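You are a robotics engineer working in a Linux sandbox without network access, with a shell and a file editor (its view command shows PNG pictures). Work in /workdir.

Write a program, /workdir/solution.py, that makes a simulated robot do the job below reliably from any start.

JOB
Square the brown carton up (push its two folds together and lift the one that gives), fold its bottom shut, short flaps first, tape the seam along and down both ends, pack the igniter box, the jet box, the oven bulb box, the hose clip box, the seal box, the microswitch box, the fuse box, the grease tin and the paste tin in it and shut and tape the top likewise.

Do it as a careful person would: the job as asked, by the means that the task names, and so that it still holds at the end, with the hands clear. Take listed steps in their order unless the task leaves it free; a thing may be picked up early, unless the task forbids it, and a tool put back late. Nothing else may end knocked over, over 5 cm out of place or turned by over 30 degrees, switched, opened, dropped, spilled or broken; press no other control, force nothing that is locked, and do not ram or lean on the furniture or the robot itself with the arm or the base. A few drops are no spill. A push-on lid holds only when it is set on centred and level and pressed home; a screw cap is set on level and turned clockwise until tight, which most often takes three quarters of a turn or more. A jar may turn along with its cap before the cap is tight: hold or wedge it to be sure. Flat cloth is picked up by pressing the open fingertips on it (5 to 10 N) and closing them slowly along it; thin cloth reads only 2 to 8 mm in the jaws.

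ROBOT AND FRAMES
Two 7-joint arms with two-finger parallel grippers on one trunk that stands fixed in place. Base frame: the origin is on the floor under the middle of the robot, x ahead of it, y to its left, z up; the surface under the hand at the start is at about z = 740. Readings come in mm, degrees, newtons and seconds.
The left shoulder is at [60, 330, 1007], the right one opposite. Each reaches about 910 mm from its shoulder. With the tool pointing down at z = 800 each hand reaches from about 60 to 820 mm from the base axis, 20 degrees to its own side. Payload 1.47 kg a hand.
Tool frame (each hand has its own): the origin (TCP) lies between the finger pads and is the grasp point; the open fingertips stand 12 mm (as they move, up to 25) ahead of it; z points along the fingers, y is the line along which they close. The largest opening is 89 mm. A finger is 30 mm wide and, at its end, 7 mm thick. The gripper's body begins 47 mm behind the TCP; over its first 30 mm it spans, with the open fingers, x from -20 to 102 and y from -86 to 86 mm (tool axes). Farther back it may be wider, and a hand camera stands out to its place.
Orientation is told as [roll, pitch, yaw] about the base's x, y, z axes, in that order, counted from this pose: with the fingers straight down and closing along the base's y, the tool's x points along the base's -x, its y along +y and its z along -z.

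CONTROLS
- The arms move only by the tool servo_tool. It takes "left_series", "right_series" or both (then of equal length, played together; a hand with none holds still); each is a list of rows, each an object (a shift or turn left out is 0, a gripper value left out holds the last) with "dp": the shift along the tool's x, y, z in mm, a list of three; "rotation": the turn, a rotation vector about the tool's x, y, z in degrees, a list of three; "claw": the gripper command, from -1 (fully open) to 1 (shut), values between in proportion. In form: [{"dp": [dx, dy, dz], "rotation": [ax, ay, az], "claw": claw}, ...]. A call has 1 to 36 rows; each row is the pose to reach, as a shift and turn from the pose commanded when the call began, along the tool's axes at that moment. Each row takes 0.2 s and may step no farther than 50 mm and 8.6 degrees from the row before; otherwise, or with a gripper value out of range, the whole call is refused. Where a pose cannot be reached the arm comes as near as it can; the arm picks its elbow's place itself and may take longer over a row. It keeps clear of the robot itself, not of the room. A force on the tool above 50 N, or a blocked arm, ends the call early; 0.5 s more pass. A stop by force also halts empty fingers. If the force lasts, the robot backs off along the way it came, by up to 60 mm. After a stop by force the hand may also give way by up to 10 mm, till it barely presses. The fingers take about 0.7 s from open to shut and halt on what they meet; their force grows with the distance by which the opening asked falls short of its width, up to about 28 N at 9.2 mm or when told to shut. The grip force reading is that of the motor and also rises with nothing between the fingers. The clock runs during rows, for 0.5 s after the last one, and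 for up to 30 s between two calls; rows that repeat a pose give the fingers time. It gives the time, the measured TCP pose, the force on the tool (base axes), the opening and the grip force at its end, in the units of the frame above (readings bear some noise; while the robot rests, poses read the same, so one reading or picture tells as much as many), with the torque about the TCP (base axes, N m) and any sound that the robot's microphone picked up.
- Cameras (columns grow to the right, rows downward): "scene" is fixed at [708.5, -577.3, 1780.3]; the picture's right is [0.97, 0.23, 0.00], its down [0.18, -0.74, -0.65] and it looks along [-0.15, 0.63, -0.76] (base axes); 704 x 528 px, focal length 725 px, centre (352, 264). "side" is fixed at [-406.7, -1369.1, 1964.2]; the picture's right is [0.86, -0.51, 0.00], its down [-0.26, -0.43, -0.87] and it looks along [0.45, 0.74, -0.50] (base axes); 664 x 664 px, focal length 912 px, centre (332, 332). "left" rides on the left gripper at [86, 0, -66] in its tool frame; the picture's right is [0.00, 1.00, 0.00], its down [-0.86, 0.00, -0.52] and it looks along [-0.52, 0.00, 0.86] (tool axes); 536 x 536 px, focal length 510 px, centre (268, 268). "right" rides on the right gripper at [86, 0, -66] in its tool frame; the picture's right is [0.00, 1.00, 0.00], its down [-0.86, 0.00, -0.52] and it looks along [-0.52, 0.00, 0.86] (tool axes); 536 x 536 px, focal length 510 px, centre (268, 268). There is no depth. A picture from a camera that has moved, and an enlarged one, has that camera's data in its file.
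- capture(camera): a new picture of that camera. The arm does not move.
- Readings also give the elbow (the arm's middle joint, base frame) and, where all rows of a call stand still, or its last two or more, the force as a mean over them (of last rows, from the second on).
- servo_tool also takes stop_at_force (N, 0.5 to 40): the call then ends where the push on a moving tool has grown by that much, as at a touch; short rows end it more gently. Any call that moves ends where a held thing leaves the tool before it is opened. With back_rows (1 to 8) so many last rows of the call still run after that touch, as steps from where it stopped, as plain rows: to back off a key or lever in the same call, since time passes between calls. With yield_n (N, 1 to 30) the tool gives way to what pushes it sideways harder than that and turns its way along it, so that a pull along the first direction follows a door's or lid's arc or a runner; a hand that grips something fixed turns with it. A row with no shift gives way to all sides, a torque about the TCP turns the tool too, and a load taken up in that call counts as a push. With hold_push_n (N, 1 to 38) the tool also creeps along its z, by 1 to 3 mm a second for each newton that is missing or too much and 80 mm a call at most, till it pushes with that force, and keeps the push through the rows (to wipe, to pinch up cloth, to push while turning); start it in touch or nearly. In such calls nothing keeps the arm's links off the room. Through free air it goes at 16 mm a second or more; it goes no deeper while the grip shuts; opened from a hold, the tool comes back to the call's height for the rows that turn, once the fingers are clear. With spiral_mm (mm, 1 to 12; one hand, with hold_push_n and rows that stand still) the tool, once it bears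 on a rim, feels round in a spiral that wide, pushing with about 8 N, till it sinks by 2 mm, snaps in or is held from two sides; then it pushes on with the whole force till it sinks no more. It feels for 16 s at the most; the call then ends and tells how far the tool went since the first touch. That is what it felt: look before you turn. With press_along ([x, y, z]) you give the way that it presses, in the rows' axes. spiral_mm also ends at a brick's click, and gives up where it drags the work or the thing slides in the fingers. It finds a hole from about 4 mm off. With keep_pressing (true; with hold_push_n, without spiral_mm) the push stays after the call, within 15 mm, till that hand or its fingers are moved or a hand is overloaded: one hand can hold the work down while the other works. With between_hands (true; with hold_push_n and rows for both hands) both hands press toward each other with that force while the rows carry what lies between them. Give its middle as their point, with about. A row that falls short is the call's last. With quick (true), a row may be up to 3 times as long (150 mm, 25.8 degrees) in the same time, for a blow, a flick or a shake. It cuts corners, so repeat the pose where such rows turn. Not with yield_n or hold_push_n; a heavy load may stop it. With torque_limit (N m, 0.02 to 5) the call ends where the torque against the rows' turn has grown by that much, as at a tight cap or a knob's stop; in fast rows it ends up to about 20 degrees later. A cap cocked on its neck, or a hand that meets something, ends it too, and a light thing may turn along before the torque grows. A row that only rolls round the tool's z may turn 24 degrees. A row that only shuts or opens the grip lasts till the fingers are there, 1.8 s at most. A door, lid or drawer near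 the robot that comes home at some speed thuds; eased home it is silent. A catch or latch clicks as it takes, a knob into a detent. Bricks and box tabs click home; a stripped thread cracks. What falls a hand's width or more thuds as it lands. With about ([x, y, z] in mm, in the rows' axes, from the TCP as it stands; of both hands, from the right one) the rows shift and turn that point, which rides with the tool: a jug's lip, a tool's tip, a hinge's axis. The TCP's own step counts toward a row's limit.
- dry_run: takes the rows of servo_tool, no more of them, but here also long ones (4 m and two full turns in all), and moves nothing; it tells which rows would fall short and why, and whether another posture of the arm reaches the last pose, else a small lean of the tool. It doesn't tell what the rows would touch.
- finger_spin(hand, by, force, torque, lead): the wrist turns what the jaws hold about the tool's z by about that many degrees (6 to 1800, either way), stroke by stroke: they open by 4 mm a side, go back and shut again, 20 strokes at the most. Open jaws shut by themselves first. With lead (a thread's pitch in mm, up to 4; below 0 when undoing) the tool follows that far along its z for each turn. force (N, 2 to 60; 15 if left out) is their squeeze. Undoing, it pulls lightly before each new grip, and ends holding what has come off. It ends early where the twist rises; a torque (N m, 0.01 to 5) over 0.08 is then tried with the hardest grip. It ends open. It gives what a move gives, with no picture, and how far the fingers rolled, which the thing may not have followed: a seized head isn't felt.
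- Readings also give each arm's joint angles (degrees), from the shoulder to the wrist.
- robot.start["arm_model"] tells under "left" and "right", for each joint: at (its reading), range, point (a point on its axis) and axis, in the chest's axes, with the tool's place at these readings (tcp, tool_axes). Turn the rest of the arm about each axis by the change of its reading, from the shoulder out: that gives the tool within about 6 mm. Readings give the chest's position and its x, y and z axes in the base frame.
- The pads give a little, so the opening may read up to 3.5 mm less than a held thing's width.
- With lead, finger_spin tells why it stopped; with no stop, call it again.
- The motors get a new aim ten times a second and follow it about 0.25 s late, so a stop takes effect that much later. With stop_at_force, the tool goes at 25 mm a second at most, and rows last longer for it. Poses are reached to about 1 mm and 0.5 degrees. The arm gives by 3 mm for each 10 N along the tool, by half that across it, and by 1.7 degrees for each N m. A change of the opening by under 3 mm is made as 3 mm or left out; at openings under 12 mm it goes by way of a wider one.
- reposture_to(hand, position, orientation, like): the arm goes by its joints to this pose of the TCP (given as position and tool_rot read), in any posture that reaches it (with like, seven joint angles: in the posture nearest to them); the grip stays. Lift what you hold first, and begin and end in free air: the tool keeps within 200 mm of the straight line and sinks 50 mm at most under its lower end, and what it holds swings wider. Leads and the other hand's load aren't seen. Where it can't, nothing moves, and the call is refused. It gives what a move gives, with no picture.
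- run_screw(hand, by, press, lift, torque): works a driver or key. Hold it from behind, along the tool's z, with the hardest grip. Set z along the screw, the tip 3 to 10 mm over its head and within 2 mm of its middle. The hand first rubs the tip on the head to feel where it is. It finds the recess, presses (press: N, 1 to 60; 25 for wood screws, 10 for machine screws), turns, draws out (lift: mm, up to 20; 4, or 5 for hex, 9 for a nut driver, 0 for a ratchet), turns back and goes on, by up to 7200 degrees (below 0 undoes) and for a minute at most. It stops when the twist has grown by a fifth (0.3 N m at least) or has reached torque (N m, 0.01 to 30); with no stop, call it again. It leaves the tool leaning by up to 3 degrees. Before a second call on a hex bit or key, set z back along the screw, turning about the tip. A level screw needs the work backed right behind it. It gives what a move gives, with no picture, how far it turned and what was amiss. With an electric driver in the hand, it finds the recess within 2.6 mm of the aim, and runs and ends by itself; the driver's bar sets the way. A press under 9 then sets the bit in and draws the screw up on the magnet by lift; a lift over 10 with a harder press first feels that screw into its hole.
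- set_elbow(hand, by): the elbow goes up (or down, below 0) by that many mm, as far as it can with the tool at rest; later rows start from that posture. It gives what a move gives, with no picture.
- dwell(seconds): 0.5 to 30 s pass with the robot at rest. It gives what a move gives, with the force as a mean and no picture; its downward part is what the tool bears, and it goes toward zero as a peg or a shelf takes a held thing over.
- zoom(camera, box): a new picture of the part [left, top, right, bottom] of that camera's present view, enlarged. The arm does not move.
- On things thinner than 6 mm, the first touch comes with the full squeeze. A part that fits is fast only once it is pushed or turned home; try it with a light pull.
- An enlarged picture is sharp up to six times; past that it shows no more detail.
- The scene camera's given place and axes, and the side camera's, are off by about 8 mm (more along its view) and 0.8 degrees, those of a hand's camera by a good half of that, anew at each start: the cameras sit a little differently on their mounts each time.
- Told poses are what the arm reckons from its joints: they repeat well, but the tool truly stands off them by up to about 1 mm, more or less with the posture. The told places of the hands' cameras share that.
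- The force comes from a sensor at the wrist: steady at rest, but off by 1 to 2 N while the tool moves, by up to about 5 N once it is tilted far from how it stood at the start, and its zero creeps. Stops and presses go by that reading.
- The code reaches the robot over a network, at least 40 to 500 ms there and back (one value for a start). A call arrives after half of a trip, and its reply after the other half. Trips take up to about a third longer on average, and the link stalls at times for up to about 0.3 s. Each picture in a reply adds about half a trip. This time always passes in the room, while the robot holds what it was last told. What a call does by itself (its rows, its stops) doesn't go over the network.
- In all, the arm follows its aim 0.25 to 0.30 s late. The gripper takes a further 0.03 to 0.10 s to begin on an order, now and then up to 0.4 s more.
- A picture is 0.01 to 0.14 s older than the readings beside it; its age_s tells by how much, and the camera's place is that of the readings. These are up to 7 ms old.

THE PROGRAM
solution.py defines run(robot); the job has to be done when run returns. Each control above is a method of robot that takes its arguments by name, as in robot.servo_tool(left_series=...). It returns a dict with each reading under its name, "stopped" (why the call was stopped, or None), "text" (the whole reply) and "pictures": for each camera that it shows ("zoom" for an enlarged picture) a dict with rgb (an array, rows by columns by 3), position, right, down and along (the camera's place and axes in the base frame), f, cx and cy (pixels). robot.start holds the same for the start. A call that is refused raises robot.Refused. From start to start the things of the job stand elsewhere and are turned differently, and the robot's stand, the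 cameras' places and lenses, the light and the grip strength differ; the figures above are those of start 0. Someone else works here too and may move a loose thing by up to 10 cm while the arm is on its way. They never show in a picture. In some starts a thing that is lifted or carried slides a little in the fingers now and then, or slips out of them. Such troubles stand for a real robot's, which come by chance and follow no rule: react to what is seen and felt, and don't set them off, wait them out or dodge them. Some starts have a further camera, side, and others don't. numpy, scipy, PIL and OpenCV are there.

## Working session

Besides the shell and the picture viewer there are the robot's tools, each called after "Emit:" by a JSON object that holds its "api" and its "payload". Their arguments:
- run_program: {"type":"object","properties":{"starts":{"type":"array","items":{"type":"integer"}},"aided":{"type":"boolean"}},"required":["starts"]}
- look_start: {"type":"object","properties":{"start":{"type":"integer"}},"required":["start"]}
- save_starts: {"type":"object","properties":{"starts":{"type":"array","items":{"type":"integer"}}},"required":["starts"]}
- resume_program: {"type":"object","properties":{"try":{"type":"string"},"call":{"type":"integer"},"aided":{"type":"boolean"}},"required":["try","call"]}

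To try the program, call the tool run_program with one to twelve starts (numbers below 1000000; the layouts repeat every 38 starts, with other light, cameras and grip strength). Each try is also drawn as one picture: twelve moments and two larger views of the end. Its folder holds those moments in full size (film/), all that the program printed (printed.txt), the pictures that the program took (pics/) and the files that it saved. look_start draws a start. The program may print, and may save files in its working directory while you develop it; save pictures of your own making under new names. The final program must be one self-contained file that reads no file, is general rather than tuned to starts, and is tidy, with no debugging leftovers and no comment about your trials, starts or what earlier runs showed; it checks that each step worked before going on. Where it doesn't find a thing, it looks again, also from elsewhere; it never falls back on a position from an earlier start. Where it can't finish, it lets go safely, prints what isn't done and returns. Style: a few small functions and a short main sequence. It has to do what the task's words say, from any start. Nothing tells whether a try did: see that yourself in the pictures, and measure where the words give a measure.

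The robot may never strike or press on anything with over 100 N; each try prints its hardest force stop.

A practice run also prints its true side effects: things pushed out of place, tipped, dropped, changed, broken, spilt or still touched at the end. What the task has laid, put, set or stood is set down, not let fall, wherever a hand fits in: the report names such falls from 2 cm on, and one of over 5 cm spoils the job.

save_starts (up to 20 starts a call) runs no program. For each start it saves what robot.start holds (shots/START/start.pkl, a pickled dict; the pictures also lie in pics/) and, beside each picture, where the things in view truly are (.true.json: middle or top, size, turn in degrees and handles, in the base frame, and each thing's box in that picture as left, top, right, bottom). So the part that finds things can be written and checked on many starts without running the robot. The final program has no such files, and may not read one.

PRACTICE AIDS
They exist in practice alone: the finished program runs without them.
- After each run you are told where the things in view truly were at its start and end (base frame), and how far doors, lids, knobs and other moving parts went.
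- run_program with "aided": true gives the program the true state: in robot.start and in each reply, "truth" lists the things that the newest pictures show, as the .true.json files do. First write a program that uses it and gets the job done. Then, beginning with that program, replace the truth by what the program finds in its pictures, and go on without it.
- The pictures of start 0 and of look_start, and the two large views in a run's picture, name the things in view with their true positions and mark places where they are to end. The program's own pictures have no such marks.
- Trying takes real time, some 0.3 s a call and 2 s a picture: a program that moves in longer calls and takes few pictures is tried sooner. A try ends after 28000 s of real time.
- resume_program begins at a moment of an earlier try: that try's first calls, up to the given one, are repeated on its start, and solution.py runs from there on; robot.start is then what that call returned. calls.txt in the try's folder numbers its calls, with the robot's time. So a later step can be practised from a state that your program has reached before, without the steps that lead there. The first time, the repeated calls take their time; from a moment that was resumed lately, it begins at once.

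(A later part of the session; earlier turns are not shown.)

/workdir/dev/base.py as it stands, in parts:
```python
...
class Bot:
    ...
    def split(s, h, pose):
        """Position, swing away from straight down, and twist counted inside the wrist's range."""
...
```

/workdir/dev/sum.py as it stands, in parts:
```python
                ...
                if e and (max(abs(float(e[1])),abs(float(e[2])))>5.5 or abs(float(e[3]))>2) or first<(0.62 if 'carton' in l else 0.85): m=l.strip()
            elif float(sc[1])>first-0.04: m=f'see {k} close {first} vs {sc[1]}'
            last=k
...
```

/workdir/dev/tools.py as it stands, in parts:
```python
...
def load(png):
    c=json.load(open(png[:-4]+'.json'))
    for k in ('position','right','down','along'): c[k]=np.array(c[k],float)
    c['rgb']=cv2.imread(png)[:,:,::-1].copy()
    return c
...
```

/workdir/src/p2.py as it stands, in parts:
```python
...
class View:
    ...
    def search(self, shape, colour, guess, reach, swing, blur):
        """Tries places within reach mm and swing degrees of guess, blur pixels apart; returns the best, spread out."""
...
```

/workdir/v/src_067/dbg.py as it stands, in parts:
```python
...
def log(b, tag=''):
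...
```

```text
truly, at the start (base frame, mm): brown carton middle [625.0, 150.0, 742.0], turned -89.0 degrees; igniter box middle [510.0, 376.0, 758.0], turned -47.0 degrees; brown carton inside top [580.0, 149.0, 818.0], turned -89.0 degrees; jet box middle [510.0, 297.0, 754.0], turned -86.0 degrees; oven bulb box middle [613.0, 376.0, 757.0], turned -161.0 degrees; hose clip box middle [698.0, 380.0, 756.0], turned 94.0 degrees; seal box middle [863.0, 378.0, 753.0], turned -11.0 degrees; microswitch box middle [691.0, 312.0, 755.0], turned 81.0 degrees; fuse box middle [825.0, 213.0, 752.0], turned -162.0 degrees; grease tin middle [778.0, 328.0, 756.0], turned -175.0 degrees; paste tin middle [824.0, 141.0, 756.0], turned -85.0 degrees; brown carton back bottom flap middle [539.0, -2.0, 751.0], turned to 0.0 degrees (shut 90.0, open 0.0); brown carton right bottom flap middle [543.0, -37.0, 744.0], turned to -0.0 degrees (shut 90.0, open 0.0); brown carton back wall middle [627.0, 0.0, 751.0], turned to 178.0 degrees (shut 90.0, open 0.0); brown carton right wall middle [628.0, -35.0, 744.0], turned to 2.0 degrees (shut 90.0, open 0.0); brown carton front bottom flap middle [536.0, 148.0, 742.0], turned to 0.0 degrees (shut 90.0, open 0.0)
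truly, at the end (base frame, mm): brown carton middle [601.0, 104.0, 792.0], turned -15.0 degrees; igniter box middle [570.0, 81.0, 764.0], turned -105.0 degrees; brown carton inside top [581.0, 29.0, 748.0], turned -15.0 degrees; jet box middle [617.0, -29.0, 761.0], turned -105.0 degrees; oven bulb box middle [547.0, -10.0, 763.0], turned -105.0 degrees; hose clip box middle [550.0, 38.0, 763.0], turned -104.0 degrees; seal box middle [645.0, 62.0, 760.0], turned -104.0 degrees; microswitch box middle [623.0, 18.0, 762.0], turned -105.0 degrees; fuse box middle [561.0, -14.0, 791.0], turned -105.0 degrees; grease tin middle [589.0, 29.0, 792.0], turned 76.0 degrees; paste tin middle [586.0, 78.0, 797.0], turned 158.0 degrees; brown carton left top flap middle [511.0, 49.0, 839.0], turned to 90.0 degrees (shut 90.0, open 0.0); brown carton front top flap middle [591.0, 67.0, 843.0], turned to 90.3 degrees (shut 90.0, open 0.0); brown carton left wall middle [474.0, 58.0, 792.0], turned to 89.1 degrees (shut 90.0, open 0.0); brown carton back top flap middle [573.0, -9.0, 843.0], turned to 90.3 degrees (shut 90.0, open 0.0); brown carton back wall middle [563.0, -45.0, 792.0], turned to 90.9 degrees (shut 90.0, open 0.0)
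truly, parts that move: brown carton back bottom flap turns from 90 (shut) to 0 (open) degrees: 0 at the start, 0 to 90.3 on the way, 90 at the end; brown carton right bottom flap turns from 90 (shut) to 0 (open) degrees: -0 at the start, -0 to 150.2 on the way, 89.9 at the end; brown carton back wall turns from 90 (shut) to 0 (open) degrees: 178 at the start, 65.6 to 178 on the way, 90.9 at the end; brown carton right wall turns from 90 (shut) to 0 (open) degrees: 2 at the start, 2 to 135 on the way, 89.1 at the end; brown carton front bottom flap turns from 90 (shut) to 0 (open) degrees: 0 at the start, 0 to 90.3 on the way, 90 at the end; brown carton left bottom flap turns from 90 (shut) to 0 (open) degrees: 0 at the start, 0 to 150.4 on the way, 89.7 at the end; brown carton left wall turns from 90 (shut) to 0 (open) degrees: 2 at the start, 2 to 135 on the way, 89.1 at the end; brown carton left top flap turns from 90 (shut) to 0 (open) degrees: 0 at the start, 0 to 141.9 on the way, 90 at the end
tape: the tape gun has slid in the fingers
laying the tape gun back: stopped (right hand): the held thing left the tool; the commanded pose is now the measured one
packing: the fingers did not close on the item

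start 123: the program ran to its end; ended at 1264 s after 649 calls; force stops 0; side effects: none; picture: runs/068_start123/film.png
truly, at the start (base frame, mm): brown carton middle [500.0, 189.0, 742.0], turned -94.0 degrees; igniter box middle [450.0, 460.0, 758.0], turned 154.0 degrees; brown carton inside top [455.0, 191.0, 818.0], turned -94.0 degrees; jet box middle [372.0, 356.0, 754.0], turned 121.0 degrees; oven bulb box middle [529.0, 482.0, 757.0], turned 179.0 degrees; hose clip box middle [516.0, 367.0, 756.0], turned -149.0 degrees; seal box middle [758.0, 431.0, 753.0], turned -127.0 degrees; microswitch box middle [594.0, 326.0, 755.0], turned 175.0 degrees; fuse box middle [669.0, 184.0, 752.0], turned 151.0 degrees; grease tin middle [743.0, 212.0, 756.0], turned -155.0 degrees; paste tin middle [716.0, 280.0, 756.0], turned 94.0 degrees; brown carton back wall middle [490.0, 39.0, 751.0], turned to 178.0 degrees (shut 90.0, open 0.0); brown carton back bottom flap middle [401.0, 45.0, 751.0], turned to 0.0 degrees (shut 90.0, open 0.0); brown carton right wall middle [488.0, 4.0, 744.0], turned to 2.0 degrees (shut 90.0, open 0.0); brown carton right bottom flap middle [403.0, 9.0, 744.0], turned to -0.0 degrees (shut 90.0, open 0.0); brown carton back top flap middle [579.0, 33.0, 751.0], turned to 0.0 degrees (shut 90.0, open 0.0)
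truly, at the end (base frame, mm): brown carton middle [565.0, 141.0, 792.0], turned -15.0 degrees; brown carton inside top [545.0, 67.0, 748.0], turned -15.0 degrees; hose clip box middle [513.0, 72.0, 763.0], turned 76.0 degrees; seal box middle [606.0, 100.0, 760.0], turned 75.0 degrees; microswitch box middle [585.0, 56.0, 763.0], turned 75.0 degrees; fuse box middle [525.0, 23.0, 791.0], turned -103.0 degrees; grease tin middle [551.0, 64.0, 792.0], turned 39.0 degrees; paste tin middle [551.0, 113.0, 796.0], turned -21.0 degrees; brown carton left top flap middle [476.0, 86.0, 839.0], turned to 90.0 degrees (shut 90.0, open 0.0); brown carton front top flap middle [555.0, 104.0, 843.0], turned to 90.3 degrees (shut 90.0, open 0.0); brown carton left wall middle [439.0, 95.0, 792.0], turned to 89.0 degrees (shut 90.0, open 0.0); red tape gun middle [534.0, -186.0, 769.0], turned -1.0 degrees; brown carton back top flap middle [538.0, 29.0, 843.0], turned to 90.3 degrees (shut 90.0, open 0.0); checked tea towel middle [655.0, -380.0, 761.0], its own corners [[512.0, -380.0, 741.0], [668.0, -444.0, 741.0], [753.0, -315.0, 741.0], [618.0, -337.0, 744.0]], 22% lying open; brown carton right top flap middle [618.0, 47.0, 839.0], turned to 90.0 degrees (shut 90.0, open 0.0); brown carton left bottom flap middle [476.0, 86.0, 745.0], turned to 89.7 degrees (shut 90.0, open 0.0)
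truly, parts that move: brown carton back wall turns from 90 (shut) to 0 (open) degrees: 178 at the start, 47.8 to 178 on the way, 91 at the end; brown carton back bottom flap turns from 90 (shut) to 0 (open) degrees: 0 at the start, 0 to 90.3 on the way, 90 at the end; brown carton right wall turns from 90 (shut) to 0 (open) degrees: 2 at the start, 2 to 135 on the way, 89 at the end; brown carton right bottom flap turns from 90 (shut) to 0 (open) degrees: -0 at the start, -0 to 149.4 on the way, 89.7 at the end; brown carton back top flap turns from 90 (shut) to 0 (open) degrees: 0 at the start, -104.8 to 90.3 on the way, 90.3 at the end; brown carton left bottom flap turns from 90 (shut) to 0 (open) degrees: 0 at the start, 0 to 149 on the way, 89.7 at the end; brown carton right top flap turns from 90 (shut) to 0 (open) degrees: -0 at the start, -0 to 142.4 on the way, 90 at the end; brown carton left wall turns from 90 (shut) to 0 (open) degrees: 2 at the start, 2 to 135 on the way, 89 at the end

start 124: the program ran to its end; ended at 1451 s after 736 calls; force stops 0; side effects: none; picture: runs/068_start124/film.png
truly, at the start (base frame, mm): brown carton middle [475.0, 241.0, 742.0], turned -56.0 degrees; igniter box middle [373.0, 541.0, 758.0], turned 139.0 degrees; brown carton inside top [438.0, 216.0, 818.0], turned -56.0 degrees; jet box middle [660.0, 504.0, 754.0], turned 71.0 degrees; oven bulb box middle [477.0, 520.0, 757.0], turned -101.0 degrees; hose clip box middle [437.0, 449.0, 756.0], turned 121.0 degrees; seal box middle [740.0, 273.0, 753.0], turned -63.0 degrees; microswitch box middle [643.0, 428.0, 755.0], turned 9.0 degrees; fuse box middle [555.0, 469.0, 752.0], turned 72.0 degrees; grease tin middle [657.0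, 334.0, 756.0], turned 117.0 degrees; paste tin middle [782.0, 442.0, 756.0], turned -151.0 degrees; brown carton back bottom flap middle [484.0, 67.0, 751.0], turned to 0.0 degrees (shut 90.0, open 0.0); brown carton right bottom flap middle [507.0, 40.0, 744.0], turned to -0.0 degrees (shut 90.0, open 0.0); brown carton back wall middle [558.0, 116.0, 751.0], turned to 178.0 degrees (shut 90.0, open 0.0); brown carton right wall middle [578.0, 87.0, 744.0], turned to 2.0 degrees (shut 90.0, open 0.0); brown carton front bottom flap middle [401.0, 191.0, 742.0], turned to 0.0 degrees (shut 90.0, open 0.0)
truly, at the end (base frame, mm): brown carton middle [564.0, 208.0, 792.0], turned -15.0 degrees; brown carton inside top [544.0, 134.0, 748.0], turned -15.0 degrees; jet box middle [580.0, 75.0, 761.0], turned -105.0 degrees; hose clip box middle [514.0, 141.0, 763.0], turned -104.0 degrees; seal box middle [605.0, 166.0, 760.0], turned 75.0 degrees; microswitch box middle [588.0, 122.0, 762.0], turned -104.0 degrees; fuse box middle [525.0, 92.0, 791.0], turned 76.0 degrees; grease tin middle [553.0, 134.0, 793.0], turned 13.0 degrees; paste tin middle [550.0, 181.0, 796.0], turned 108.0 degrees; brown carton left top flap middle [474.0, 153.0, 839.0], turned to 90.0 degrees (shut 90.0, open 0.0); brown carton front top flap middle [554.0, 171.0, 843.0], turned to 90.3 degrees (shut 90.0, open 0.0); brown carton left wall middle [437.0, 162.0, 792.0], turned to 89.0 degrees (shut 90.0, open 0.0); brown carton back top flap middle [537.0, 96.0, 843.0], turned to 90.3 degrees (shut 90.0, open 0.0); brown carton right top flap middle [616.0, 114.0, 839.0], turned to 90.0 degrees (shut 90.0, open 0.0); brown carton left bottom flap middle [474.0, 153.0, 745.0], turned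 to 89.7 degrees (shut 90.0, open 0.0); brown carton front bottom flap middle [554.0, 171.0, 742.0], turned to 90.0 degrees (shut 90.0, open 0.0)
truly, parts that move: brown carton back bottom flap turns from 90 (shut) to 0 (open) degrees: 0 at the start, 0 to 90.3 on the way, 90 at the end; brown carton right bottom flap turns from 90 (shut) to 0 (open) degrees: -0 at the start, -0 to 149.5 on the way, 89.7 at the end; brown carton back wall turns from 90 (shut) to 0 (open) degrees: 178 at the start, 80.8 to 178 on the way, 91 at the end; brown carton right wall turns from 90 (shut) to 0 (open) degrees: 2 at the start, 2 to 135 on the way, 89 at the end; brown carton front bottom flap turns from 90 (shut) to 0 (open) degrees: 0 at the start, 0 to 90.3 on the way, 90 at the end; brown carton left top flap turns from 90 (shut) to 0 (open) degrees: 0 at the start, 0 to 140.8 on the way, 90 at the end; brown carton left wall turns from 90 (shut) to 0 (open) degrees: 2 at the start, 2 to 135 on the way, 89 at the end; brown carton front top flap turns from 90 (shut) to 0 (open) degrees: 0 at the start, -104.5 to 90.3 on the way, 90.3 at the end
tape: stopped in row 5 (right hand): the held thing left the tool; the commanded pose is now the measured one
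packing: stopped in row 16 (left hand): the held thing left the tool; the commanded pose is now the measured one

start 125: the program ran to its end; ended at 1319 s after 670 calls; force stops 0; side effects: none; picture: runs/068_start125/film.png
truly, at the start (base frame, mm): brown carton middle [461.0, 90.0, 742.0], turned -95.0 degrees; igniter box middle [442.0, 340.0, 758.0], turned 77.0 degrees; brown carton inside top [416.0, 94.0, 818.0], turned -95.0 degrees; jet box middle [401.0, 262.0, 754.0], turned 42.0 degrees; oven bulb box middle [488.0, 402.0, 757.0], turned 82.0 degrees; hose clip box middle [531.0, 297.0, 756.0], turned -2.0 degrees; seal box middle [632.0, 344.0, 753.0], turned 1.0 degrees; microswitch box middle [723.0, 193.0, 755.0], turned 13.0 degrees; fuse box middle [826.0, 277.0, 752.0], turned -17.0 degrees; grease tin middle [690.0, 276.0, 756.0], turned 166.0 degrees; paste tin middle [670.0, 89.0, 756.0], turned 14.0 degrees; brown carton back top flap middle [535.0, -68.0, 751.0], turned to 0.0 degrees (shut 90.0, open 0.0); brown carton back wall middle [447.0, -60.0, 751.0], turned to 178.0 degrees (shut 90.0, open 0.0); brown carton front top flap middle [549.0, 81.0, 742.0], turned to 0.0 degrees (shut 90.0, open 0.0); brown carton left top flap middle [549.0, 117.0, 748.0], turned to 0.0 degrees (shut 90.0, open 0.0); brown carton right top flap middle [528.0, -103.0, 744.0], turned to -0.0 degrees (shut 90.0, open 0.0)
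truly, at the end (base frame, mm): brown carton middle [559.0, 45.0, 792.0], turned -15.0 degrees; igniter box middle [529.0, 20.0, 764.0], turned -103.0 degrees; brown carton inside top [540.0, -30.0, 748.0], turned -15.0 degrees; jet box middle [578.0, -87.0, 761.0], turned 75.0 degrees; oven bulb box middle [507.0, -71.0, 763.0], turned -103.0 degrees; hose clip box middle [510.0, -24.0, 762.0], turned -103.0 degrees; seal box middle [603.0, 5.0, 760.0], turned -105.0 degrees; microswitch box middle [584.0, -39.0, 762.0], turned -105.0 degrees; fuse box middle [522.0, -74.0, 791.0], turned 77.0 degrees; grease tin middle [549.0, -30.0, 793.0], turned 63.0 degrees; paste tin middle [546.0, 18.0, 796.0], turned -75.0 degrees; red tape gun middle [553.0, -235.0, 769.0], turned 5.0 degrees; brown carton back top flap middle [532.0, -68.0, 843.0], turned to 90.3 degrees (shut 90.0, open 0.0); brown carton back wall middle [522.0, -104.0, 792.0], turned to 90.9 degrees (shut 90.0, open 0.0); brown carton front top flap middle [550.0, 8.0, 843.0], turned to 90.3 degrees (shut 90.0, open 0.0); brown carton left top flap middle [470.0, -10.0, 839.0], turned to 90.0 degrees (shut 90.0, open 0.0)
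truly, parts that move: brown carton back top flap turns from 90 (shut) to 0 (open) degrees: 0 at the start, -104.9 to 90.3 on the way, 90.3 at the end; brown carton back wall turns from 90 (shut) to 0 (open) degrees: 178 at the start, 68.6 to 178 on the way, 90.9 at the end; brown carton front top flap turns from 90 (shut) to 0 (open) degrees: 0 at the start, -105.2 to 90.3 on the way, 90.3 at the end; brown carton left top flap turns from 90 (shut) to 0 (open) degrees: 0 at the start, 0 to 134.9 on the way, 90 at the end; brown carton right top flap turns from 90 (shut) to 0 (open) degrees: -0 at the start, -0 to 141.3 on the way, 90 at the end; brown carton right wall turns from 90 (shut) to 0 (open) degrees: 2 at the start, 2 to 135 on the way, 89.1 at the end; brown carton left bottom flap turns from 90 (shut) to 0 (open) degrees: 0 at the start, 0 to 150.2 on the way, 89.7 at the end; brown carton left wall turns from 90 (shut) to 0 (open) degrees: 2 at the start, 2 to 135 on the way, 89.1 at the end
packing: the fingers did not close on the item

start 126: the program ran to its end; ended at 1815 s after 911 calls; force stops 0; side effects: none; picture: runs/068_start126/film.png
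truly, at the start (base frame, mm): brown carton middle [609.0, 136.0, 742.0], turned -67.0 degrees; igniter box middle [435.0, 420.0, 758.0], turned -71.0 degrees; brown carton inside top [568.0, 119.0, 818.0], turned -67.0 degrees; jet box middle [619.0, 327.0, 754.0], turned 57.0 degrees; oven bulb box middle [592.0, 404.0, 757.0], turned -33.0 degrees; hose clip box middle [516.0, 341.0, 756.0], turned -86.0 degrees; seal box middle [697.0, 413.0, 753.0], turned -101.0 degrees; microswitch box middle [875.0, 337.0, 755.0], turned -159.0 degrees; fuse box middle [721.0, 329.0, 752.0], turned -177.0 degrees; grease tin middle [846.0, 415.0, 756.0], turned 114.0 degrees; paste tin middle [794.0, 231.0, 756.0], turned -30.0 degrees; brown carton front bottom flap middle [527.0, 102.0, 742.0], turned to 0.0 degrees (shut 90.0, open 0.0); brown carton back bottom flap middle [585.0, -36.0, 751.0], turned to 0.0 degrees (shut 90.0, open 0.0); brown carton left bottom flap middle [517.0, 136.0, 748.0], turned to 0.0 degrees (shut 90.0, open 0.0); brown carton right bottom flap middle [603.0, -67.0, 744.0], turned to -0.0 degrees (shut 90.0, open 0.0); brown carton back wall middle [667.0, -2.0, 751.0], turned to 178.0 degrees (shut 90.0, open 0.0)
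truly, at the end (base frame, mm): brown carton middle [562.0, 96.0, 792.0], turned -15.0 degrees; igniter box middle [530.0, 74.0, 764.0], turned -104.0 degrees; brown carton inside top [542.0, 22.0, 748.0], turned -15.0 degrees; jet box middle [580.0, -38.0, 761.0], turned 75.0 degrees; oven bulb box middle [509.0, -20.0, 763.0], turned 75.0 degrees; hose clip box middle [512.0, 29.0, 763.0], turned 76.0 degrees; seal box middle [606.0, 54.0, 760.0], turned -105.0 degrees; microswitch box middle [583.0, 9.0, 763.0], turned -104.0 degrees; fuse box middle [524.0, -22.0, 791.0], turned -105.0 degrees; grease tin middle [550.0, 20.0, 792.0], turned 12.0 degrees; paste tin middle [549.0, 69.0, 796.0], turned 27.0 degrees; brown carton front top flap middle [552.0, 59.0, 843.0], turned to 90.3 degrees (shut 90.0, open 0.0); brown carton left top flap middle [472.0, 41.0, 839.0], turned to 90.0 degrees (shut 90.0, open 0.0); brown carton left wall middle [435.0, 50.0, 792.0], turned to 89.4 degrees (shut 90.0, open 0.0); red tape gun middle [634.0, -232.0, 769.0], turned -8.0 degrees; brown carton back top flap middle [534.0, -16.0, 843.0], turned to 90.3 degrees (shut 90.0, open 0.0)
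truly, parts that move: brown carton front bottom flap turns from 90 (shut) to 0 (open) degrees: 0 at the start, 0 to 90.3 on the way, 90 at the end; brown carton back bottom flap turns from 90 (shut) to 0 (open) degrees: 0 at the start, 0 to 90.3 on the way, 90 at the end; brown carton left bottom flap turns from 90 (shut) to 0 (open) degrees: 0 at the start, 0 to 150 on the way, 89.7 at the end; brown carton right bottom flap turns from 90 (shut) to 0 (open) degrees: -0 at the start, -0 to 149.9 on the way, 89.7 at the end; brown carton back wall turns from 90 (shut) to 0 (open) degrees: 178 at the start, 67.3 to 178 on the way, 90.6 at the end; brown carton right wall turns from 90 (shut) to 0 (open) degrees: 2 at the start, 2 to 135 on the way, 89.4 at the end; brown carton left wall turns from 90 (shut) to 0 (open) degrees: 2 at the start, 2 to 135 on the way, 89.4 at the end; brown carton left top flap turns from 90 (shut) to 0 (open) degrees: 0 at the start, 0 to 136.9 on the way, 90 at the end
packing: stopped in row 13 (left hand): the held thing left the tool; the commanded pose is now the measured one
packing: the fingers did not close on the item
tape: the tape does not stick to the carton
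tape: the tape gun has slid in the fingers

start 127: the program ran to its end; ended at 1375 s after 726 calls; force stops 0; side effects: none; picture: runs/068_start127/film.png
truly, at the start (base frame, mm): brown carton middle [514.0, 50.0, 742.0], turned -73.0 degrees; igniter box middle [411.0, 352.0, 758.0], turned -129.0 degrees; brown carton inside top [472.0, 37.0, 818.0], turned -73.0 degrees; jet box middle [683.0, 301.0, 754.0], turned 154.0 degrees; oven bulb box middle [495.0, 399.0, 757.0], turned 70.0 degrees; hose clip box middle [808.0, 221.0, 756.0], turned 70.0 degrees; seal box middle [508.0, 314.0, 753.0], turned -11.0 degrees; microswitch box middle [609.0, 356.0, 755.0], turned 170.0 degrees; fuse box middle [534.0, 242.0, 752.0], turned -79.0 degrees; grease tin middle [662.0, 215.0, 756.0], turned 41.0 degrees; paste tin middle [829.0, 327.0, 756.0], turned 125.0 degrees; brown carton left wall middle [504.0, 84.0, 748.0], turned to 2.0 degrees (shut 90.0, open 0.0); brown carton front bottom flap middle [430.0, 24.0, 742.0], turned to 0.0 degrees (shut 90.0, open 0.0); brown carton left bottom flap middle [423.0, 58.0, 748.0], turned to 0.0 degrees (shut 90.0, open 0.0); brown carton back wall middle [559.0, -93.0, 751.0], turned to 178.0 degrees (shut 90.0, open 0.0); brown carton back bottom flap middle [474.0, -119.0, 751.0], turned to 0.0 degrees (shut 90.0, open 0.0)
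truly, at the end (base frame, mm): brown carton middle [563.0, 8.0, 792.0], turned -15.0 degrees; igniter box middle [530.0, -15.0, 764.0], turned 75.0 degrees; brown carton inside top [543.0, -66.0, 748.0], turned -15.0 degrees; jet box middle [580.0, -125.0, 761.0], turned -105.0 degrees; oven bulb box middle [509.0, -107.0, 763.0], turned -105.0 degrees; hose clip box middle [513.0, -60.0, 763.0], turned -104.0 degrees; seal box middle [604.0, -34.0, 760.0], turned -105.0 degrees; fuse box middle [523.0, -109.0, 791.0], turned 75.0 degrees; grease tin middle [551.0, -67.0, 793.0], turned -74.0 degrees; paste tin middle [547.0, -17.0, 797.0], turned -2.0 degrees; red tape gun middle [535.0, -268.0, 769.0], turned -7.0 degrees; brown carton back top flap middle [535.0, -104.0, 843.0], turned to 90.3 degrees (shut 90.0, open 0.0); brown carton back wall middle [525.0, -141.0, 792.0], turned to 90.6 degrees (shut 90.0, open 0.0); brown carton left top flap middle [473.0, -47.0, 839.0], turned to 90.0 degrees (shut 90.0, open 0.0); brown carton right top flap middle [615.0, -86.0, 839.0], turned to 90.0 degrees (shut 90.0, open 0.0); brown carton front top flap middle [553.0, -29.0, 843.0], turned to 90.3 degrees (shut 90.0, open 0.0)
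truly, parts that move: brown carton left wall turns from 90 (shut) to 0 (open) degrees: 2 at the start, 2 to 135 on the way, 89.4 at the end; brown carton front bottom flap turns from 90 (shut) to 0 (open) degrees: 0 at the start, 0 to 90.3 on the way, 90 at the end; brown carton left bottom flap turns from 90 (shut) to 0 (open) degrees: 0 at the start, 0 to 149.4 on the way, 89.7 at the end; brown carton back wall turns from 90 (shut) to 0 (open) degrees: 178 at the start, 45 to 178 on the way, 90.6 at the end; brown carton back bottom flap turns from 90 (shut) to 0 (open) degrees: 0 at the start, 0 to 90.3 on the way, 90 at the end; brown carton right bottom flap turns from 90 (shut) to 0 (open) degrees: -0 at the start, -0 to 149.9 on the way, 89.7 at the end; brown carton right top flap turns from 90 (shut) to 0 (open) degrees: -0 at the start, -0 to 141.4 on the way, 90 at the end; brown carton front top flap turns from 90 (shut) to 0 (open) degrees: 0 at the start, -104.1 to 90.3 on the way, 90.3 at the end
packing: stopped in row 4 (left hand): the held thing left the tool; the commanded pose is now the measured one
packing: stopped in row 7 (left hand): the held thing left the tool; the commanded pose is now the measured one
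packing: stopped in row 4 (left hand): the held thing left the tool; the commanded pose is now the measured one
```

```bash
cd /workdir && cp -r src v/src_068 && sed -i "s/m=f'see {k} close {first} vs {sc\[1\]}'/m=None/" dev/sum.py && python3 dev/sum.py 068 115 120 121 122 126 | sed 's/the held thing left the tool[^|]*/slip /g; s/stopped in row [0-9]* //g' | grep -v "^packing\|^tape\|^last\|^laying" | cut -c1-2600
```

```text
===== 068_start115
2:grip 27.8 | 2:#337 STOP back_b=50 front_b=50 0, 114]/0 (561, 52, 866, 165, 90) (right hand): slip | 2:#337 TROUBLE (right hand): slip | 2:see 21 fallen gun  0.83 [ 537. -289.    4.] | 2:grip 27.7 | 2:#436 TROUBLE (right hand): slip | 2:grip 27.8 | 2:#505 STOP back_b=86 front_b=87 -3, 15]/1 31, 106]/0 (561, 50, 866, 165, 90) heard: thud (right hand): slip | 2:#505 TROUBLE (right hand): slip | 2:#507 STOP back_b=53 front_b=53 4, 37]/0 (552, 53, 866, 165, 90) (left hand): slip | 2:see 28 fallen gun (2,) 0.81 [ 710. -209.  173.] | 2:see 29 fallen gun (2,) 1.11 err -34.8 7.0 0.3 | 2:see 31 fallen gun (2,) 0.65 [ 680. -196. -106.] | 2:grip 28.2 | 2:#683 TROUBLE (right hand): slip | 2:grip 28.0 | 2:LEN 56 | 2:LEN 56 | 4:#1163 STOP front_t=-61 -150, 127]/95 (508, 53, 792, -5, 90) heard: thud (left hand): slip | 4:#1163 TROUBLE (left hand): slip | 4:#1648 STOP front_t=-61 back_t=-61 0, 40]/0 (507, 53, 792, -5, 90) (left hand): slip | 4:#1648 TROUBLE (left hand): slip | 4:#1780 STOP front_t=-61 back_t=-61 -70, 30]/89 (507, 53, 792, -5, 90) (left hand): slip | 4:#1780 TROUBLE (left hand): slip | 5:rest left_t=78 right_t=84 | 6:#2178 TROUBLE the tape gun has slid in the fingers  -1, 10]/0 0, 11]/1 (560, 51, 792, -15, 90) | 6:#2181 STOP left_t=88 front_t=66 back_t=66 3, 31]/0 -22, 22]/0 (559, 51, 792, -15, 90) (left hand): slip | 6:see 116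 fallen gun  0.84 err 39.3 12.5 -0.8 | 6:see 117 fallen gun  1.12 err 39.8 12.5 -0.9 | 6:#2301 TROUBLE the tape gun has slid in the fingers front_t=47 back_t=48 left_t=87 (554, 59, 792, -19, 90) | 6:#2426 STOP  -2, 10]/0 (554, 59, 792, -19, 90) (left hand): slip | 6:refused right | 6:LEN 89 | 6:LEN 89
===== 068_start120
2:grip 24.9 | 2:#373 TROUBLE the tape does not stick to the carton  -2, 11]/1 (561, 49, 866, 164, 90) | 2:#375 STOP back_b=62 front_b=61 4, 38]/0 (538, 59, 866, 166, 90) (left hand): slip | 2:#403 TROUBLE the tape does not stick to the carton front_b=53 right_wall=87 (516, 67, 866, 167, 90) | 2:see 23 carton ((90, 90), (0, 0)) 0.94 err 2.3 -1.1 2.5 | 2:see 24 carton ((90, 46), (0, 0)) 1.01 err 2.6 -0.8 2.4 | 2:grip 24.9 | 2:refused right | 2:see 30 carton ((90, 90), (0, 0)) 1.07 err 2.2 -0.9 2.5 | 2:LEN 65 | 2:LEN 56 | 3:#746 STOP  7, 0]/0 -6, 1]/0 (546, 55, 792, -6, 90) (left hand): slip | 4:oven bulb box side 270 lean 32 play 13 room -28 | 4:#1004   down 4 47.3 front_t=-61 (545, 54 | 4:#1131 STOP front_t=-61 -205, 128]/172 (545, 54, 792, -5, 90) heard: thud (left hand): slip | 4:#1131 TROUBLE (left hand): slip | 5:rest left_t=80 right_t=85 | 6:refused right | 6:LEN 89 | 6:LEN 89
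===== 068_start121
2:grip 23.9 | 2:#334 TROUBLE the tape does not stick to the carton  -2, 11]/1 (562, 109, 867, 166, 90) | 2:#335 STOP back_b=58 front_b=62 right_wall=87 4, 37]/0 (545, 119, 866, 168, 90) (left hand): slip | 2:#362 TROUBLE the tape does not stick to the carton front_b=53 back_wall=93 (532, 123, 866, 169, 90) | 2:see 24 carton ((90, 46), (0, 0)) 1.00 err 4.1 -3.8 2.7 | 2:see 26 tape gun  1.05 err 3.8 0.1 -2.2 | 2:grip 24.0 | 2:#506 cut 46  left_wall=87 -2, 12]/ | 2:see 30 carton ((90, 90), (0, 0)) 1.02 err 3.7 -3.1 3.0 | 2:LEN 70 | 2:LEN 52 | 3:see 33 carton ((90, 90), (0, 0)) 1.03 err 0.8 -7.0 0.2 | 3:#645 STOP back_wall=93 16, 0]/0 -16, 0]/0 (546, 113, 792, -6, 90) (left hand): slip | 5:rest right_t=84 left_t=84 | 6:LEN 89 | 6:LEN 89
===== 068_start122
2:grip 20.5 | 2:#331 TROUBLE the tape gun has slid in the fingers  -2, 13]/1 (598, 103, 866, 164, 90) | 2:#333 STOP back_b=63 front_b=63 3, 37]/0 (589, 106, 873, 165, 90) (left hand): slip | 2:#367 TROUBLE the tape gun has slid in the fingers front_b=53 (588, 107, 866, 164, 90) | 2:grip 20.6 | 2:#527 TROUBLE stopped (right hand): slip | 2:grip 20.9 | 2:LEN 63 | 2:LEN 61 | 4:missed | 4:#919 TROUBLE the fingers did not close on the item [698. 379. 780.] front_t=-61 back_t=-61 (584, 106, 792, -5, 90) | 4:#1071   down 8 47.1 front_t=-61 (584, 10 | 5:rest right_t=84 left_t=83 | 6:refused right | 6:refused right | 6:LEN 89 | 6:LEN 89
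===== 068_start126
2:grip 23.8 | 2:LEN 65 | 2:LEN 59 | 4:microswitch box side 0 lean 44 play 13 room -9 | 4:poor free place -11.139028748763963 | 4:#839 STOP front_t=-61 6, 30]/71 (546, 99, 792, -5, 90) (left hand): slip | 4:#839 TROUBLE (left hand): slip | 4:missed | 4:#887 TROUBLE the fingers did not close on the item [602. 249. 778.] front_t=-61 (546, 99, 792, -5, 90) | 5:rest left_t=79 right_t=83 | 6:#1352 TROUBLE the tape does not stick to the carton  -2, 9]/1 (560, 97, 792, -15, 90) | 6:#1354 STOP left_t=88 front_t=60 back_t=58 4, 38]/0 -27, 30]/1 (545, 100, 792, -16, 90) (left hand): slip | 6:#1382 TROUBLE the tape does not stick to the carton front_t=47 left_t=87 (545, 100, 792, -16, 90) | 6:#1450 TROUBLE the tape gun has slid in the fingers  -2, 9]/1 1, 8]/1 (545, 100, 792, -16, 90) heard: thud | 6:#1452 STOP left_t=88 front_t=67 back_t=66 2, 30]/0 -19, 22]/0 (541, 101, 792, -16, 90) (left hand): slip | 6:see 72 fallen gun  0.81 [ 743. -235.   -7.] | 6:#1559 TROUBLE the tape gun has slid in the fingers front_t=48 left_t=87 (540, 101, 792, -16, 90) | 6:LEN 89 | 6:LEN 89
```

```bash
cd /workdir && for s in 120 121; do grep -m1 -B14 "TROUBLE the tape does not" runs/068_start$s/log.txt | sed 's/back_b.*//; s/front_b.*//' | cut -c1-150; echo; done; grep -m1 -B12 "TROUBLE the tape does not" runs/068_start126/log.txt | cut -c1-150; echo; grep -h "  slide" runs/068_*/log.txt runs/067_*/log.txt | awk '{printf "%s ", $2}'; grep -n "def log" -A16 src/dbg.py | cut -c1-200
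```

```text
#349   press 11.2 F -1,2,18 | 5,-1,-3  ERR-l[1, -3, 11]/0 (561, 49, 866, 164, 90)
#350   press 14.6 F -1,2,18 | 6,-1,-4  ERR-l[1, -3, 11]/0 (561, 49, 866, 164, 90)
#352   press 17.9 F -1,2,18 | 6,-1,-4  ERR-l[1, -2, 11]/0 (561, 49, 867, 164, 90)
#353   press 20.6 F -1,2,18 | 6,-2,-3  ERR-l[1, -3, 11]/0 (561, 49, 866, 164, 90)
#354   press 22.8 F -2,2,19 | 6,-1,-4  ERR-l[1, -2, 11]/0 (561, 49, 867, 164, 90)
#356 far top F -2,2,18 | 5,-1,-4  ERR-l[1, -2, 11]/1 (561, 49, 867, 164, 90)
#360 free F -1,2,18 | 2,0,-4  ERR-l[1, -3, 11]/1 (561, 49, 866, 164, 90)
#364   press 9.3 F -1,2,18 | 5,-1,-4  ERR-l[1, -3, 11]/0 (561, 49, 866, 164, 90)
#365   press 15.4 F -1,2,18 | 5,-1,-4  ERR-l[1, -3, 11]/0 (561, 49, 866, 164, 90)
#366   press 20.8 F -1,2,18 | 6,-1,-3  ERR-l[1, -3, 11]/1 (561, 49, 866, 164, 90)
#367   press 25.0 F -1,2,18 | 6,-1,-3  ERR-l[1, -3, 11]/0 (561, 49, 866, 164, 90)
#368   press 29.7 F -1,2,19 | 6,-1,-3  ERR-l[1, -3, 11]/1 (561, 49, 866, 164, 90)
#370   press 33.9 F -1,2,18 | 6,-1,-3  ERR-l[1, -3, 11]/0 (561, 49, 866, 164, 90)
#373 far top F -2,3,18 | 5,-1,-3  ERR-l[1, -2, 11]/1 (561, 49, 866, 164, 90)
#373 TROUBLE the tape does not stick to the carton F -2,3,18 | 5,-1,-3  ERR-l[1, -2, 11]/1 (561, 49, 866, 164, 90)

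#309   press 4.8 F -4,1,17 | 2,-0,-4  ERR-l[2, -2, 11]/1 (562, 108, 866, 166, 90)
#310   press 7.9 F -4,1,17 | 3,-0,-3  ERR-l[2, -2, 11]/1 (562, 108, 866, 166, 90)
#311   press 9.4 F -4,1,17 | 4,-0,-4  ERR-l[2, -2, 11]/1 (562, 108, 866, 166, 90)
#314 far top F -4,1,17 | 4,-1,-4  ERR-l[2, -2, 11]/1 (562, 108, 866, 166, 90)
#317 free F -4,1,17 | -1,1,-4  ERR-l[2, -2, 11]/1 (562, 108, 866, 166, 90)
#319   press 8.2 F -4,2,17 | 3,-0,-5  ERR-l[2, -2, 11]/1 (562, 108, 866, 166, 90)
#320   press 11.2 F -4,1,17 | 4,-0,-4  ERR-l[2, -2, 11]/1 (562, 108, 866, 166, 90)
#321   press 13.1 F -4,2,17 | 5,-1,-4  ERR-l[2, -2, 11]/1 (562, 108, 866, 166, 90)
#324 far top F -4,1,17 | 4,-1,-4  ERR-l[2, -2, 11]/1 (562, 109, 867, 166, 90)
#327 free F -3,1,17 | -2,1,-4  ERR-l[2, -2, 11]/1 (562, 109, 866, 166, 90)
#330   press 8.7 F -4,1,16 | 3,-0,-4  ERR-l[2, -2, 11]/1 (562, 109, 866, 166, 90)
#330   press 12.8 F -4,1,17 | 5,-1,-4  ERR-l[2, -2, 11]/1 (562, 109, 866, 166, 90)
#331   press 14.3 F -4,1,17 | 5,-1,-5  ERR-l[2, -2, 11]/1 ERR-r[5, -3, 2]/3 (562, 109, 866, 166, 90)
#334 far top F -5,2,17 | 4,-1,-5  ERR-l[2, -2, 11]/1 (562, 109, 867, 166, 90)
#334 TROUBLE the tape does not stick to the carton F -5,2,17 | 4,-1,-5  ERR-l[2, -2, 11]/1 (562, 109, 867, 166, 90)

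#1334   press 11.4 F -2,1,16 | 6,-2,-4  ERR-l[2, -2, 10]/1 (560, 97, 792, -15, 90)
#1334   press 12.4 F -2,1,16 | 6,-2,-4  ERR-l[2, -2, 10]/1 (560, 97, 792, -15, 90)
#1335   press 13.6 F -2,1,17 | 6,-2,-3  ERR-l[2, -2, 10]/1 (560, 97, 792, -15, 90)
#1338 far top F -3,0,17 | 6,-2,-4  ERR-l[2, -2, 10]/1 (560, 97, 792, -15, 90)
#1341 free F -2,0,16 | 0,-0,-4  ERR-l[2, -2, 10]/1 (560, 97, 792, -15, 90)
#1344   press 8.6 F -2,1,16 | 6,-1,-3  ERR-l[2, -2, 9]/1 (560, 97, 792, -15, 90)
#1345   press 11.5 F -2,1,16 | 6,-1,-4  ERR-l[2, -2, 9]/1 (560, 97, 792, -15, 90)
#1346   press 14.3 F -2,0,16 | 6,-2,-4  ERR-l[2, -2, 9]/1 (560, 97, 792, -15, 90)
#1347   press 17.1 F -2,1,16 | 6,-2,-3  ERR-l[2, -2, 9]/1 (560, 97, 792, -15, 90)
#1348   press 19.1 F -2,0,16 | 6,-2,-3  ERR-l[2, -2, 9]/1 (560, 97, 792, -15, 90)
#1349   press 20.8 F -2,1,16 | 6,-2,-3  ERR-l[2, -2, 9]/1 (560, 97, 792, -15, 90)
#1352 far top F -2,1,16 | 6,-2,-5  ERR-l[2, -2, 9]/1 (560, 97, 792, -15, 90)
#1352 TROUBLE the tape does not stick to the carton F -2,1,16 | 6,-2,-5  ERR-l[2, -2, 9]/1 (560, 97, 792, -15, 90)

0.0 0.0 -1.5 -1.0 0.0 0.5 2.0 2.0 39.5 39.5 1.0 2.0 -1.5 -2.0 -1.0 -1.0 -0.5 -1.0 0.0 0.0 -5.5 0.0 -1.0 -0.5 -0.5 6.5 0.0 1.0 0.0 0.0 -1.0 -0.5 39.5 39.5 0.0 5.0 0.0 0.5 0.0 0.0 0.5 1.0 0.5 7.5 0.5 1.0 1.5 1.5 1.0 1.0 -0.5 0.0 -20.0 -3.0 39.5 39.5 -0.5 0.5 0.0 5.5 0.0 0.5 -1.5 -1.0 -1.0 -0.5 -1.5 -0.5 -1.5 -1.5 0.0 0.5 0.0 0.5 6.5 6.5 -1.5 -1.5 1.0 1.0 0.0 0.5 0.0 0.5 0.0 0.5 0.0 0.5 0.0 5.0 0.0 0.5 0.5 0.5 6:def log(b, tag=''):
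7-    r = b.last; t = T(r) if 'truth' in r else {}; c = t.get('brown carton')
8-    s = ' '.join(f"{k.replace('bottom','b').replace('top','t').replace(' flap','').replace(' ','_')}={v['now']:.0f}" for k, v in t.items() if 'now' in v and (abs(v['now'] - 90) > 2.5 if 'wall' in k 
9-    for h in HANDS:
10-        e = b.pose(h)[0] - b.aim[h][0]; a = np.degrees(Rot.from_matrix(b.pose(h)[1] @ b.aim[h][1].T).magnitude())
11-        if np.linalg.norm(e) > 6 or a > 3: s += f' ERR-{h[0]}{np.round(e).astype(int).tolist()}/{a:.0f}'
12-    if r['left_elbow'][1] > 400 or r['right_elbow'][1] < -480: s += f" ELB{r['left_elbow']}{r['right_elbow']}"
13-    extra = [l[:330] for l in r['text'].split('\n') if not l.startswith(('time_s', 'left_', 'right_', 'chest', 'left joints', 'right joints'))]
14-    if JOINTS: s += ' J' + str([round(x) for x in r[JOINTS + '_joint angles']])
15-    f = lambda h: ','.join(f'{x:.0f}' for x in b.force(h))
16-    say(f"#{COUNT(b)} {tag} F {f('left')} | {f('right')} {s}", (*[round(x) for x in c['centre']], round(c['yaw']), round(c['tilt'])) if c else '', *extra)
17-def COUNT(b): return round(b.last['time_s'])
18-JOINTS = None
19-def snap(b, point, r, cams=('side',)):
20-    for cam in cams:
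21-        try: p = b.robot.capture(camera=cam)['pictures'][cam]
22-        except b.robot.Refused: continue
```

```bash
cd /workdir && for s in 120 121; do grep -E "slide| free F|press |far top|tape gun|carton \(\(90|gun [0-9]" runs/068_start$s/log.txt | awk '/== stage 3/{exit} {print}' | sed -E 's/F -?[0-9]+,-?[0-9]+,-?[0-9]+ \| //; s/ERR-l\S+ \S+ \S+//; s/\([0-9]+, [0-9]+, [0-9]+, -?[0-9]+, 90\)//; s/(back|front)_[bt]=\S+//g; s/^#[0-9]+ +//; s/ +/ /g' | head -62 | tr '\n' ';' | cut -c1-2000; echo; echo; done
```

```text
 see 12 tape gun 1.03 err 3.8 2.0 -0.0; see 17 carton ((90, 46), (0, 0)) 1.08 err -0.5 -0.8 0.1; see 18 tape gun 1.13 err 3.6 1.1 -0.0; see 19 tape gun 1.03 err 3.8 1.2 -1.3;gun 22.1 24.9 2,-0,1 ; slide -5.5;free 2,0,-3 ;press 4.9 5,-1,-4 ;press 8.3 5,-1,-3 ;press 10.9 5,-1,-4 ;press 13.3 6,-1,-3 ;press 15.1 5,-1,-3 ;press 17.7 6,-1,-4 ;far top 5,-1,-4 ;free 1,0,-3 ;press 7.1 5,-1,-4 ;press 11.2 5,-1,-3 ;press 14.6 6,-1,-4 ;press 17.9 6,-1,-4 ;press 20.6 6,-2,-3 ;press 22.8 6,-1,-4 ;far top 5,-1,-4 ;free 2,0,-4 ;press 9.3 5,-1,-4 ;press 15.4 5,-1,-4 ;press 20.8 6,-1,-3 ;press 25.0 6,-1,-3 ;press 29.7 6,-1,-3 ;press 33.9 6,-1,-3 ;far top 5,-1,-3 ; slide 0.0; see 23 carton ((90, 90), (0, 0)) 0.94 err 2.3 -1.1 2.5; see 23 carton ((90, 46), (0, 0)) 0.99 err 1.9 -1.7 2.3; see 24 carton ((90, 46), (0, 0)) 1.01 err 2.6 -0.8 2.4; see 24 carton ((90, 46), (0, 0)) 1.04 err 1.7 -2.3 2.1; see 25 tape gun 1.12 err 3.4 1.4 0.3; see 26 tape gun 1.04 err 3.4 1.4 -1.9;gun 22.1 24.9 1,-0,2 back_wall=93 ; slide -1.0;free 2,-0,-3 right_wall=87 ;press 6.1 5,-2,-3 right_wall=87 ;press 8.6 7,-2,-3 right_wall=87 ;far top 6,-2,-4 right_wall=87 heard: rip, rip;press 0.5 2,-0,3 right_wall=87 ;press 1.0 3,0,4 right_wall=87 ;press 3.4 -3,1,-2 left_wall=87 ;press 4.9 -4,2,-1 left_wall=87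 ;press 5.7 -4,2,-2 left_wall=87 ;press 6.4 -4,2,-2 left_wall=87 ; slide -0.5; see 30 carton ((90, 90), (0, 0)) 1.07 err 2.2 -0.9 2.5; see 30 carton ((90, 46), (0, 0)) 0.93 err 2.0 -1.0 2.6; see 33 carton ((90, 90), (0, 0)) 1.05 err -0.3 -4.7 -0.2; see 33 carton ((90, 90), (0, 0)) 0.88 err -59.1 -37.4 -1.1; see 34 carton ((90, 90), (0, 0)) 0.87 err 58.7 18.8 1.0; see 62 carton ((90, 46), (90, 90)) 1.19 err 0.5 0.7 0.5; see 63 carton ((90, 46), (90, 90)) 1.18 err -1.3 0.6 -1.0; see 63 carton ((90, 46), (90, 90)) 1.18 err -0.5 0.3 -1.1; see 64 tape gun 1.12 err 3.7 0.9 0.4; see 65 tape gun 1.04 err 3.9 1.0 -0.8;gun 22.1 25.0 1,-1,2 ; slide -0.5;


 see 12 tape gun 1.14 err 0.1 1.5 -0.8; see 17 carton ((90, 46), (0, 0)) 1.05 err -0.1 -1.1 -0.1; see 18 tape gun 1.14 err 1.5 0.8 -0.2; see 19 tape gun 1.04 err 4.5 -0.4 -1.3;gun 22.1 23.9 0,1,-0 ; slide 0.0;free -2,1,-4 ;press 4.8 2,-0,-4 ;press 7.9 3,-0,-3 ;press 9.4 4,-0,-4 ;far top 4,-1,-4 ;free -1,1,-4 ;press 8.2 3,-0,-5 ;press 11.2 4,-0,-4 ;press 13.1 5,-1,-4 ;far top 4,-1,-4 ;free -2,1,-4 ;press 8.7 3,-0,-4 ;press 12.8 5,-1,-4 ;press 14.3 5,-1,-5 ERR-r[5, -3, 2]/3 ;far top 4,-1,-5 ; slide 1.0; see 23 carton ((90, 90), (0, 0)) 0.98 err 0.2 -2.5 0.4; see 23 carton ((90, 46), (0, 0)) 1.01 err 0.1 -2.2 0.3; see 24 carton ((90, 46), (0, 0)) 1.00 err 4.1 -3.8 2.7; see 24 carton ((90, 46), (0, 0)) 1.01 err 2.8 -3.2 2.8; see 25 tape gun 1.15 err 1.0 1.3 -0.4; see 26 tape gun 1.05 err 3.8 0.1 -2.2;gun 22.1 24.0 -0,0,-2 back_wall=93 ; slide 0.0;free -2,1,-4 right_wall=87 ;press 5.0 2,-0,-4 right_wall=87 ;press 7.1 3,-0,-4 right_wall=87 ;far top 3,-1,-4 right_wall=87 heard: rip, rip;press 0.8 -1,0,2 right_wall=87 ;press 1.5 -1,1,3 right_wall=87 ;press 1.8 -1,1,3 right_wall=87 ;press 2.2 -1,1,3 right_wall=87 ;press 2.6 -1,0,4 right_wall=87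 ;press 3.0 -6,2,-4 left_wall=87 ;press 4.9 -7,3,-5 left_wall=87 ;press 5.9 -7,3,-5 left_wall=87 ;press 6.9 -8,3,-5 left_wall=87 ; slide 0.0; see 30 carton ((90, 90), (0, 0)) 1.02 err 3.7 -3.1 3.0; see 30 carton ((90, 46), (0, 0)) 0.89 err 3.9 -3.1 3.0; see 33 carton ((90, 90), (0, 0)) 1.03 err 0.8 -7.0 0.2; see 33 carton ((90, 90), (0, 0)) 0.81 err -56.6 -33.1 2.6; see 34 carton ((90, 90), (0, 0)) 0.84 err 59.4 17.5 5.8; see 50 carton ((90, 46), (90, 90)) 1.19 err 1.1 -2.6 0.5; see 51 carton ((90, 46), (90, 90)) 1.18 err 1.1 -1.8 0.5; see 51 carton ((90, 46), (90, 90)) 1.18 err 1.9 -2.2 0.3; see 52 tape gun 1.15 err 1.1 1.5 -0.0; see 53 tape gun 1.05 err 3.9 -0.9 -0.4;gun 22.1 23.4 -0,2,-0 ; slide -1.0;free -1,2,-3 ;press 4.8 3,0,-3 heard: rip;press 6.3 3,0,-4 ;press 7.3 3,0,-3 ;press 8.6 4,0,-3 ;far top 4,0,-4 heard: snap, rip, rip;
```

```bash
cd /workdir && python3 - <<'E'
import glob,re
for d in sorted(glob.glob('runs/06[78]_*')):
    out=[];cur=None
    for l in open(d+'/log.txt'):
        F=re.search(r'\| (-?\d+),(-?\d+),(-?\d+)',l)
        if l.startswith('  slide'): sl=l.split()[1]
        if ' free F' in l: cur=[int(F[1]),0,0,''];
        elif cur and ' press ' in l: cur[1]=l.split()[2]; cur[2]=int(F[1])-cur[0]; cur[3]+='r'*('rip' in l)
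        elif cur and 'far top' in l: out.append(f"s{sl}:{cur[1]}/{cur[2]}{cur[3]}{'R' if 'rip' in l else '-'}"); cur=None
    print(d[9:], ' '.join(out))
E
ls runs/068_start121/pics | grep right | head -20 | tr '\n' ' '
```

```text
start14 s-1.5:11.1/5R s-1.0:10.3/6rR
start2 s-1.5:6.3/5R s-1.5:7.0/6rR
start20 s0.0:7.1/5R s0.0:7.7/6rR
start23 s6.5:9.1/5R s-1.5:8.0/6rrR
start27 s1.0:7.1/4rR s0.0:7.3/6rrrR
start28 s0.0:10.3/5R s0.0:8.4/5rR
start30 s0.0:7.5/5rR s0.0:6.7/5rR
start4 s0.0:8.0/5R s0.5:5.7/4rrR
start114 s0.0:5.2/5R s-1.5:8.6/5rR s0.0:8.5/6rR
start115 s2.0:6.4/5R s1.0:7.0/5R
start117 s-1.5:7.3/5R s-1.0:5.2/5rR
start119 s-0.5:8.7/5R s0.0:9.2/6rR
start120 s-5.5:17.7/4- s-5.5:22.8/5- s-5.5:33.9/4- s-1.0:8.6/5R s-0.5:7.1/5rR
start121 s0.0:9.4/6- s0.0:13.1/6- s0.0:14.3/7- s0.0:7.1/5R s-1.0:8.6/5rR
start122 s0.0:8.2/5R s0.0:6.1/5rR
start123 s0.0:8.0/6rR s0.5:6.1/5rR
start124 s0.5:9.3/5rR s0.5:5.9/5rR
start125 s1.5:12.1/5rR s1.0:7.6/5rR
start126 s-0.5:8.7/5R s-20.0:9.2/5- s-20.0:13.6/6- s-20.0:20.8/6- s-0.5:6.8/5rR
start127 s0.0:7.9/5rR s0.0:6.0/5rR
000_right.json 000_right.png 041_right.json 041_right.png 044_right.json 044_right.png 048_right.json 048_right.png 051_right.json 051_right.png 167_right.json 167_right.png 172_right.json 172_right.png 192_right.json 192_right.png 223_right.json 223_right.png 236_right.json 236_right.png 
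```

```bash
cd /workdir && python3 - <<'E'
import glob,json,re
from PIL import Image
import numpy as np
sel=[]
for s in (120,121,126):
    d=f'runs/068_start{s}'
    L=[]
    for f in sorted(glob.glob(d+'/pics/*_right.json')):
        j=json.load(open(f)); 
        if j['along'][2]>-0.62: L.append((f[:-5]+'.png',np.round(j['along'],2),np.round(j['position'])))
    print(s,[(l[0][-13:-10],l[1].tolist()) for l in L])
E
```

```text
120 [('188', [0.27, 0.93, -0.25]), ('229', [0.26, 0.93, -0.25]), ('307', [0.26, 0.93, -0.26]), ('348', [0.32, 0.92, -0.25]), ('782', [0.25, 0.94, -0.25]), ('822', [0.31, 0.92, -0.25])]
121 [('192', [0.23, 0.94, -0.26]), ('223', [0.21, 0.94, -0.25]), ('292', [0.24, 0.94, -0.25]), ('336', [0.31, 0.92, -0.25]), ('666', [0.24, 0.94, -0.26]), ('705', [0.31, 0.92, -0.25])]
126 [('200', [0.25, 0.93, -0.26]), ('241', [0.32, 0.91, -0.25]), ('699', [0.26, 0.93, -0.26]), ('735', [0.26, 0.93, -0.26]), ('787', [0.27, 0.93, -0.26]), ('795', [0.27, 0.93, -0.25]), ('893', [0.25, 0.93, -0.26]), ('931', [0.32, 0.91, -0.25])]
```

```bash
cd /workdir && python3 - <<'E'
from PIL import Image, ImageDraw
L=[(120,'188'),(120,'307'),(121,'192'),(121,'292'),(126,'699'),(126,'893')]
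im=Image.new('RGB',(3*400,2*400))
for k,(s,n) in enumerate(L):
    p=Image.open(f'runs/068_start{s}/pics/{n}_right.png').resize((400,400)); ImageDraw.Draw(p).text((4,4),f'{s} {n}',fill=(255,255,0))
    im.paste(p,(k//2*400,k%2*400))
im.save('v/a.png')
E
```

```text
(no output)
```

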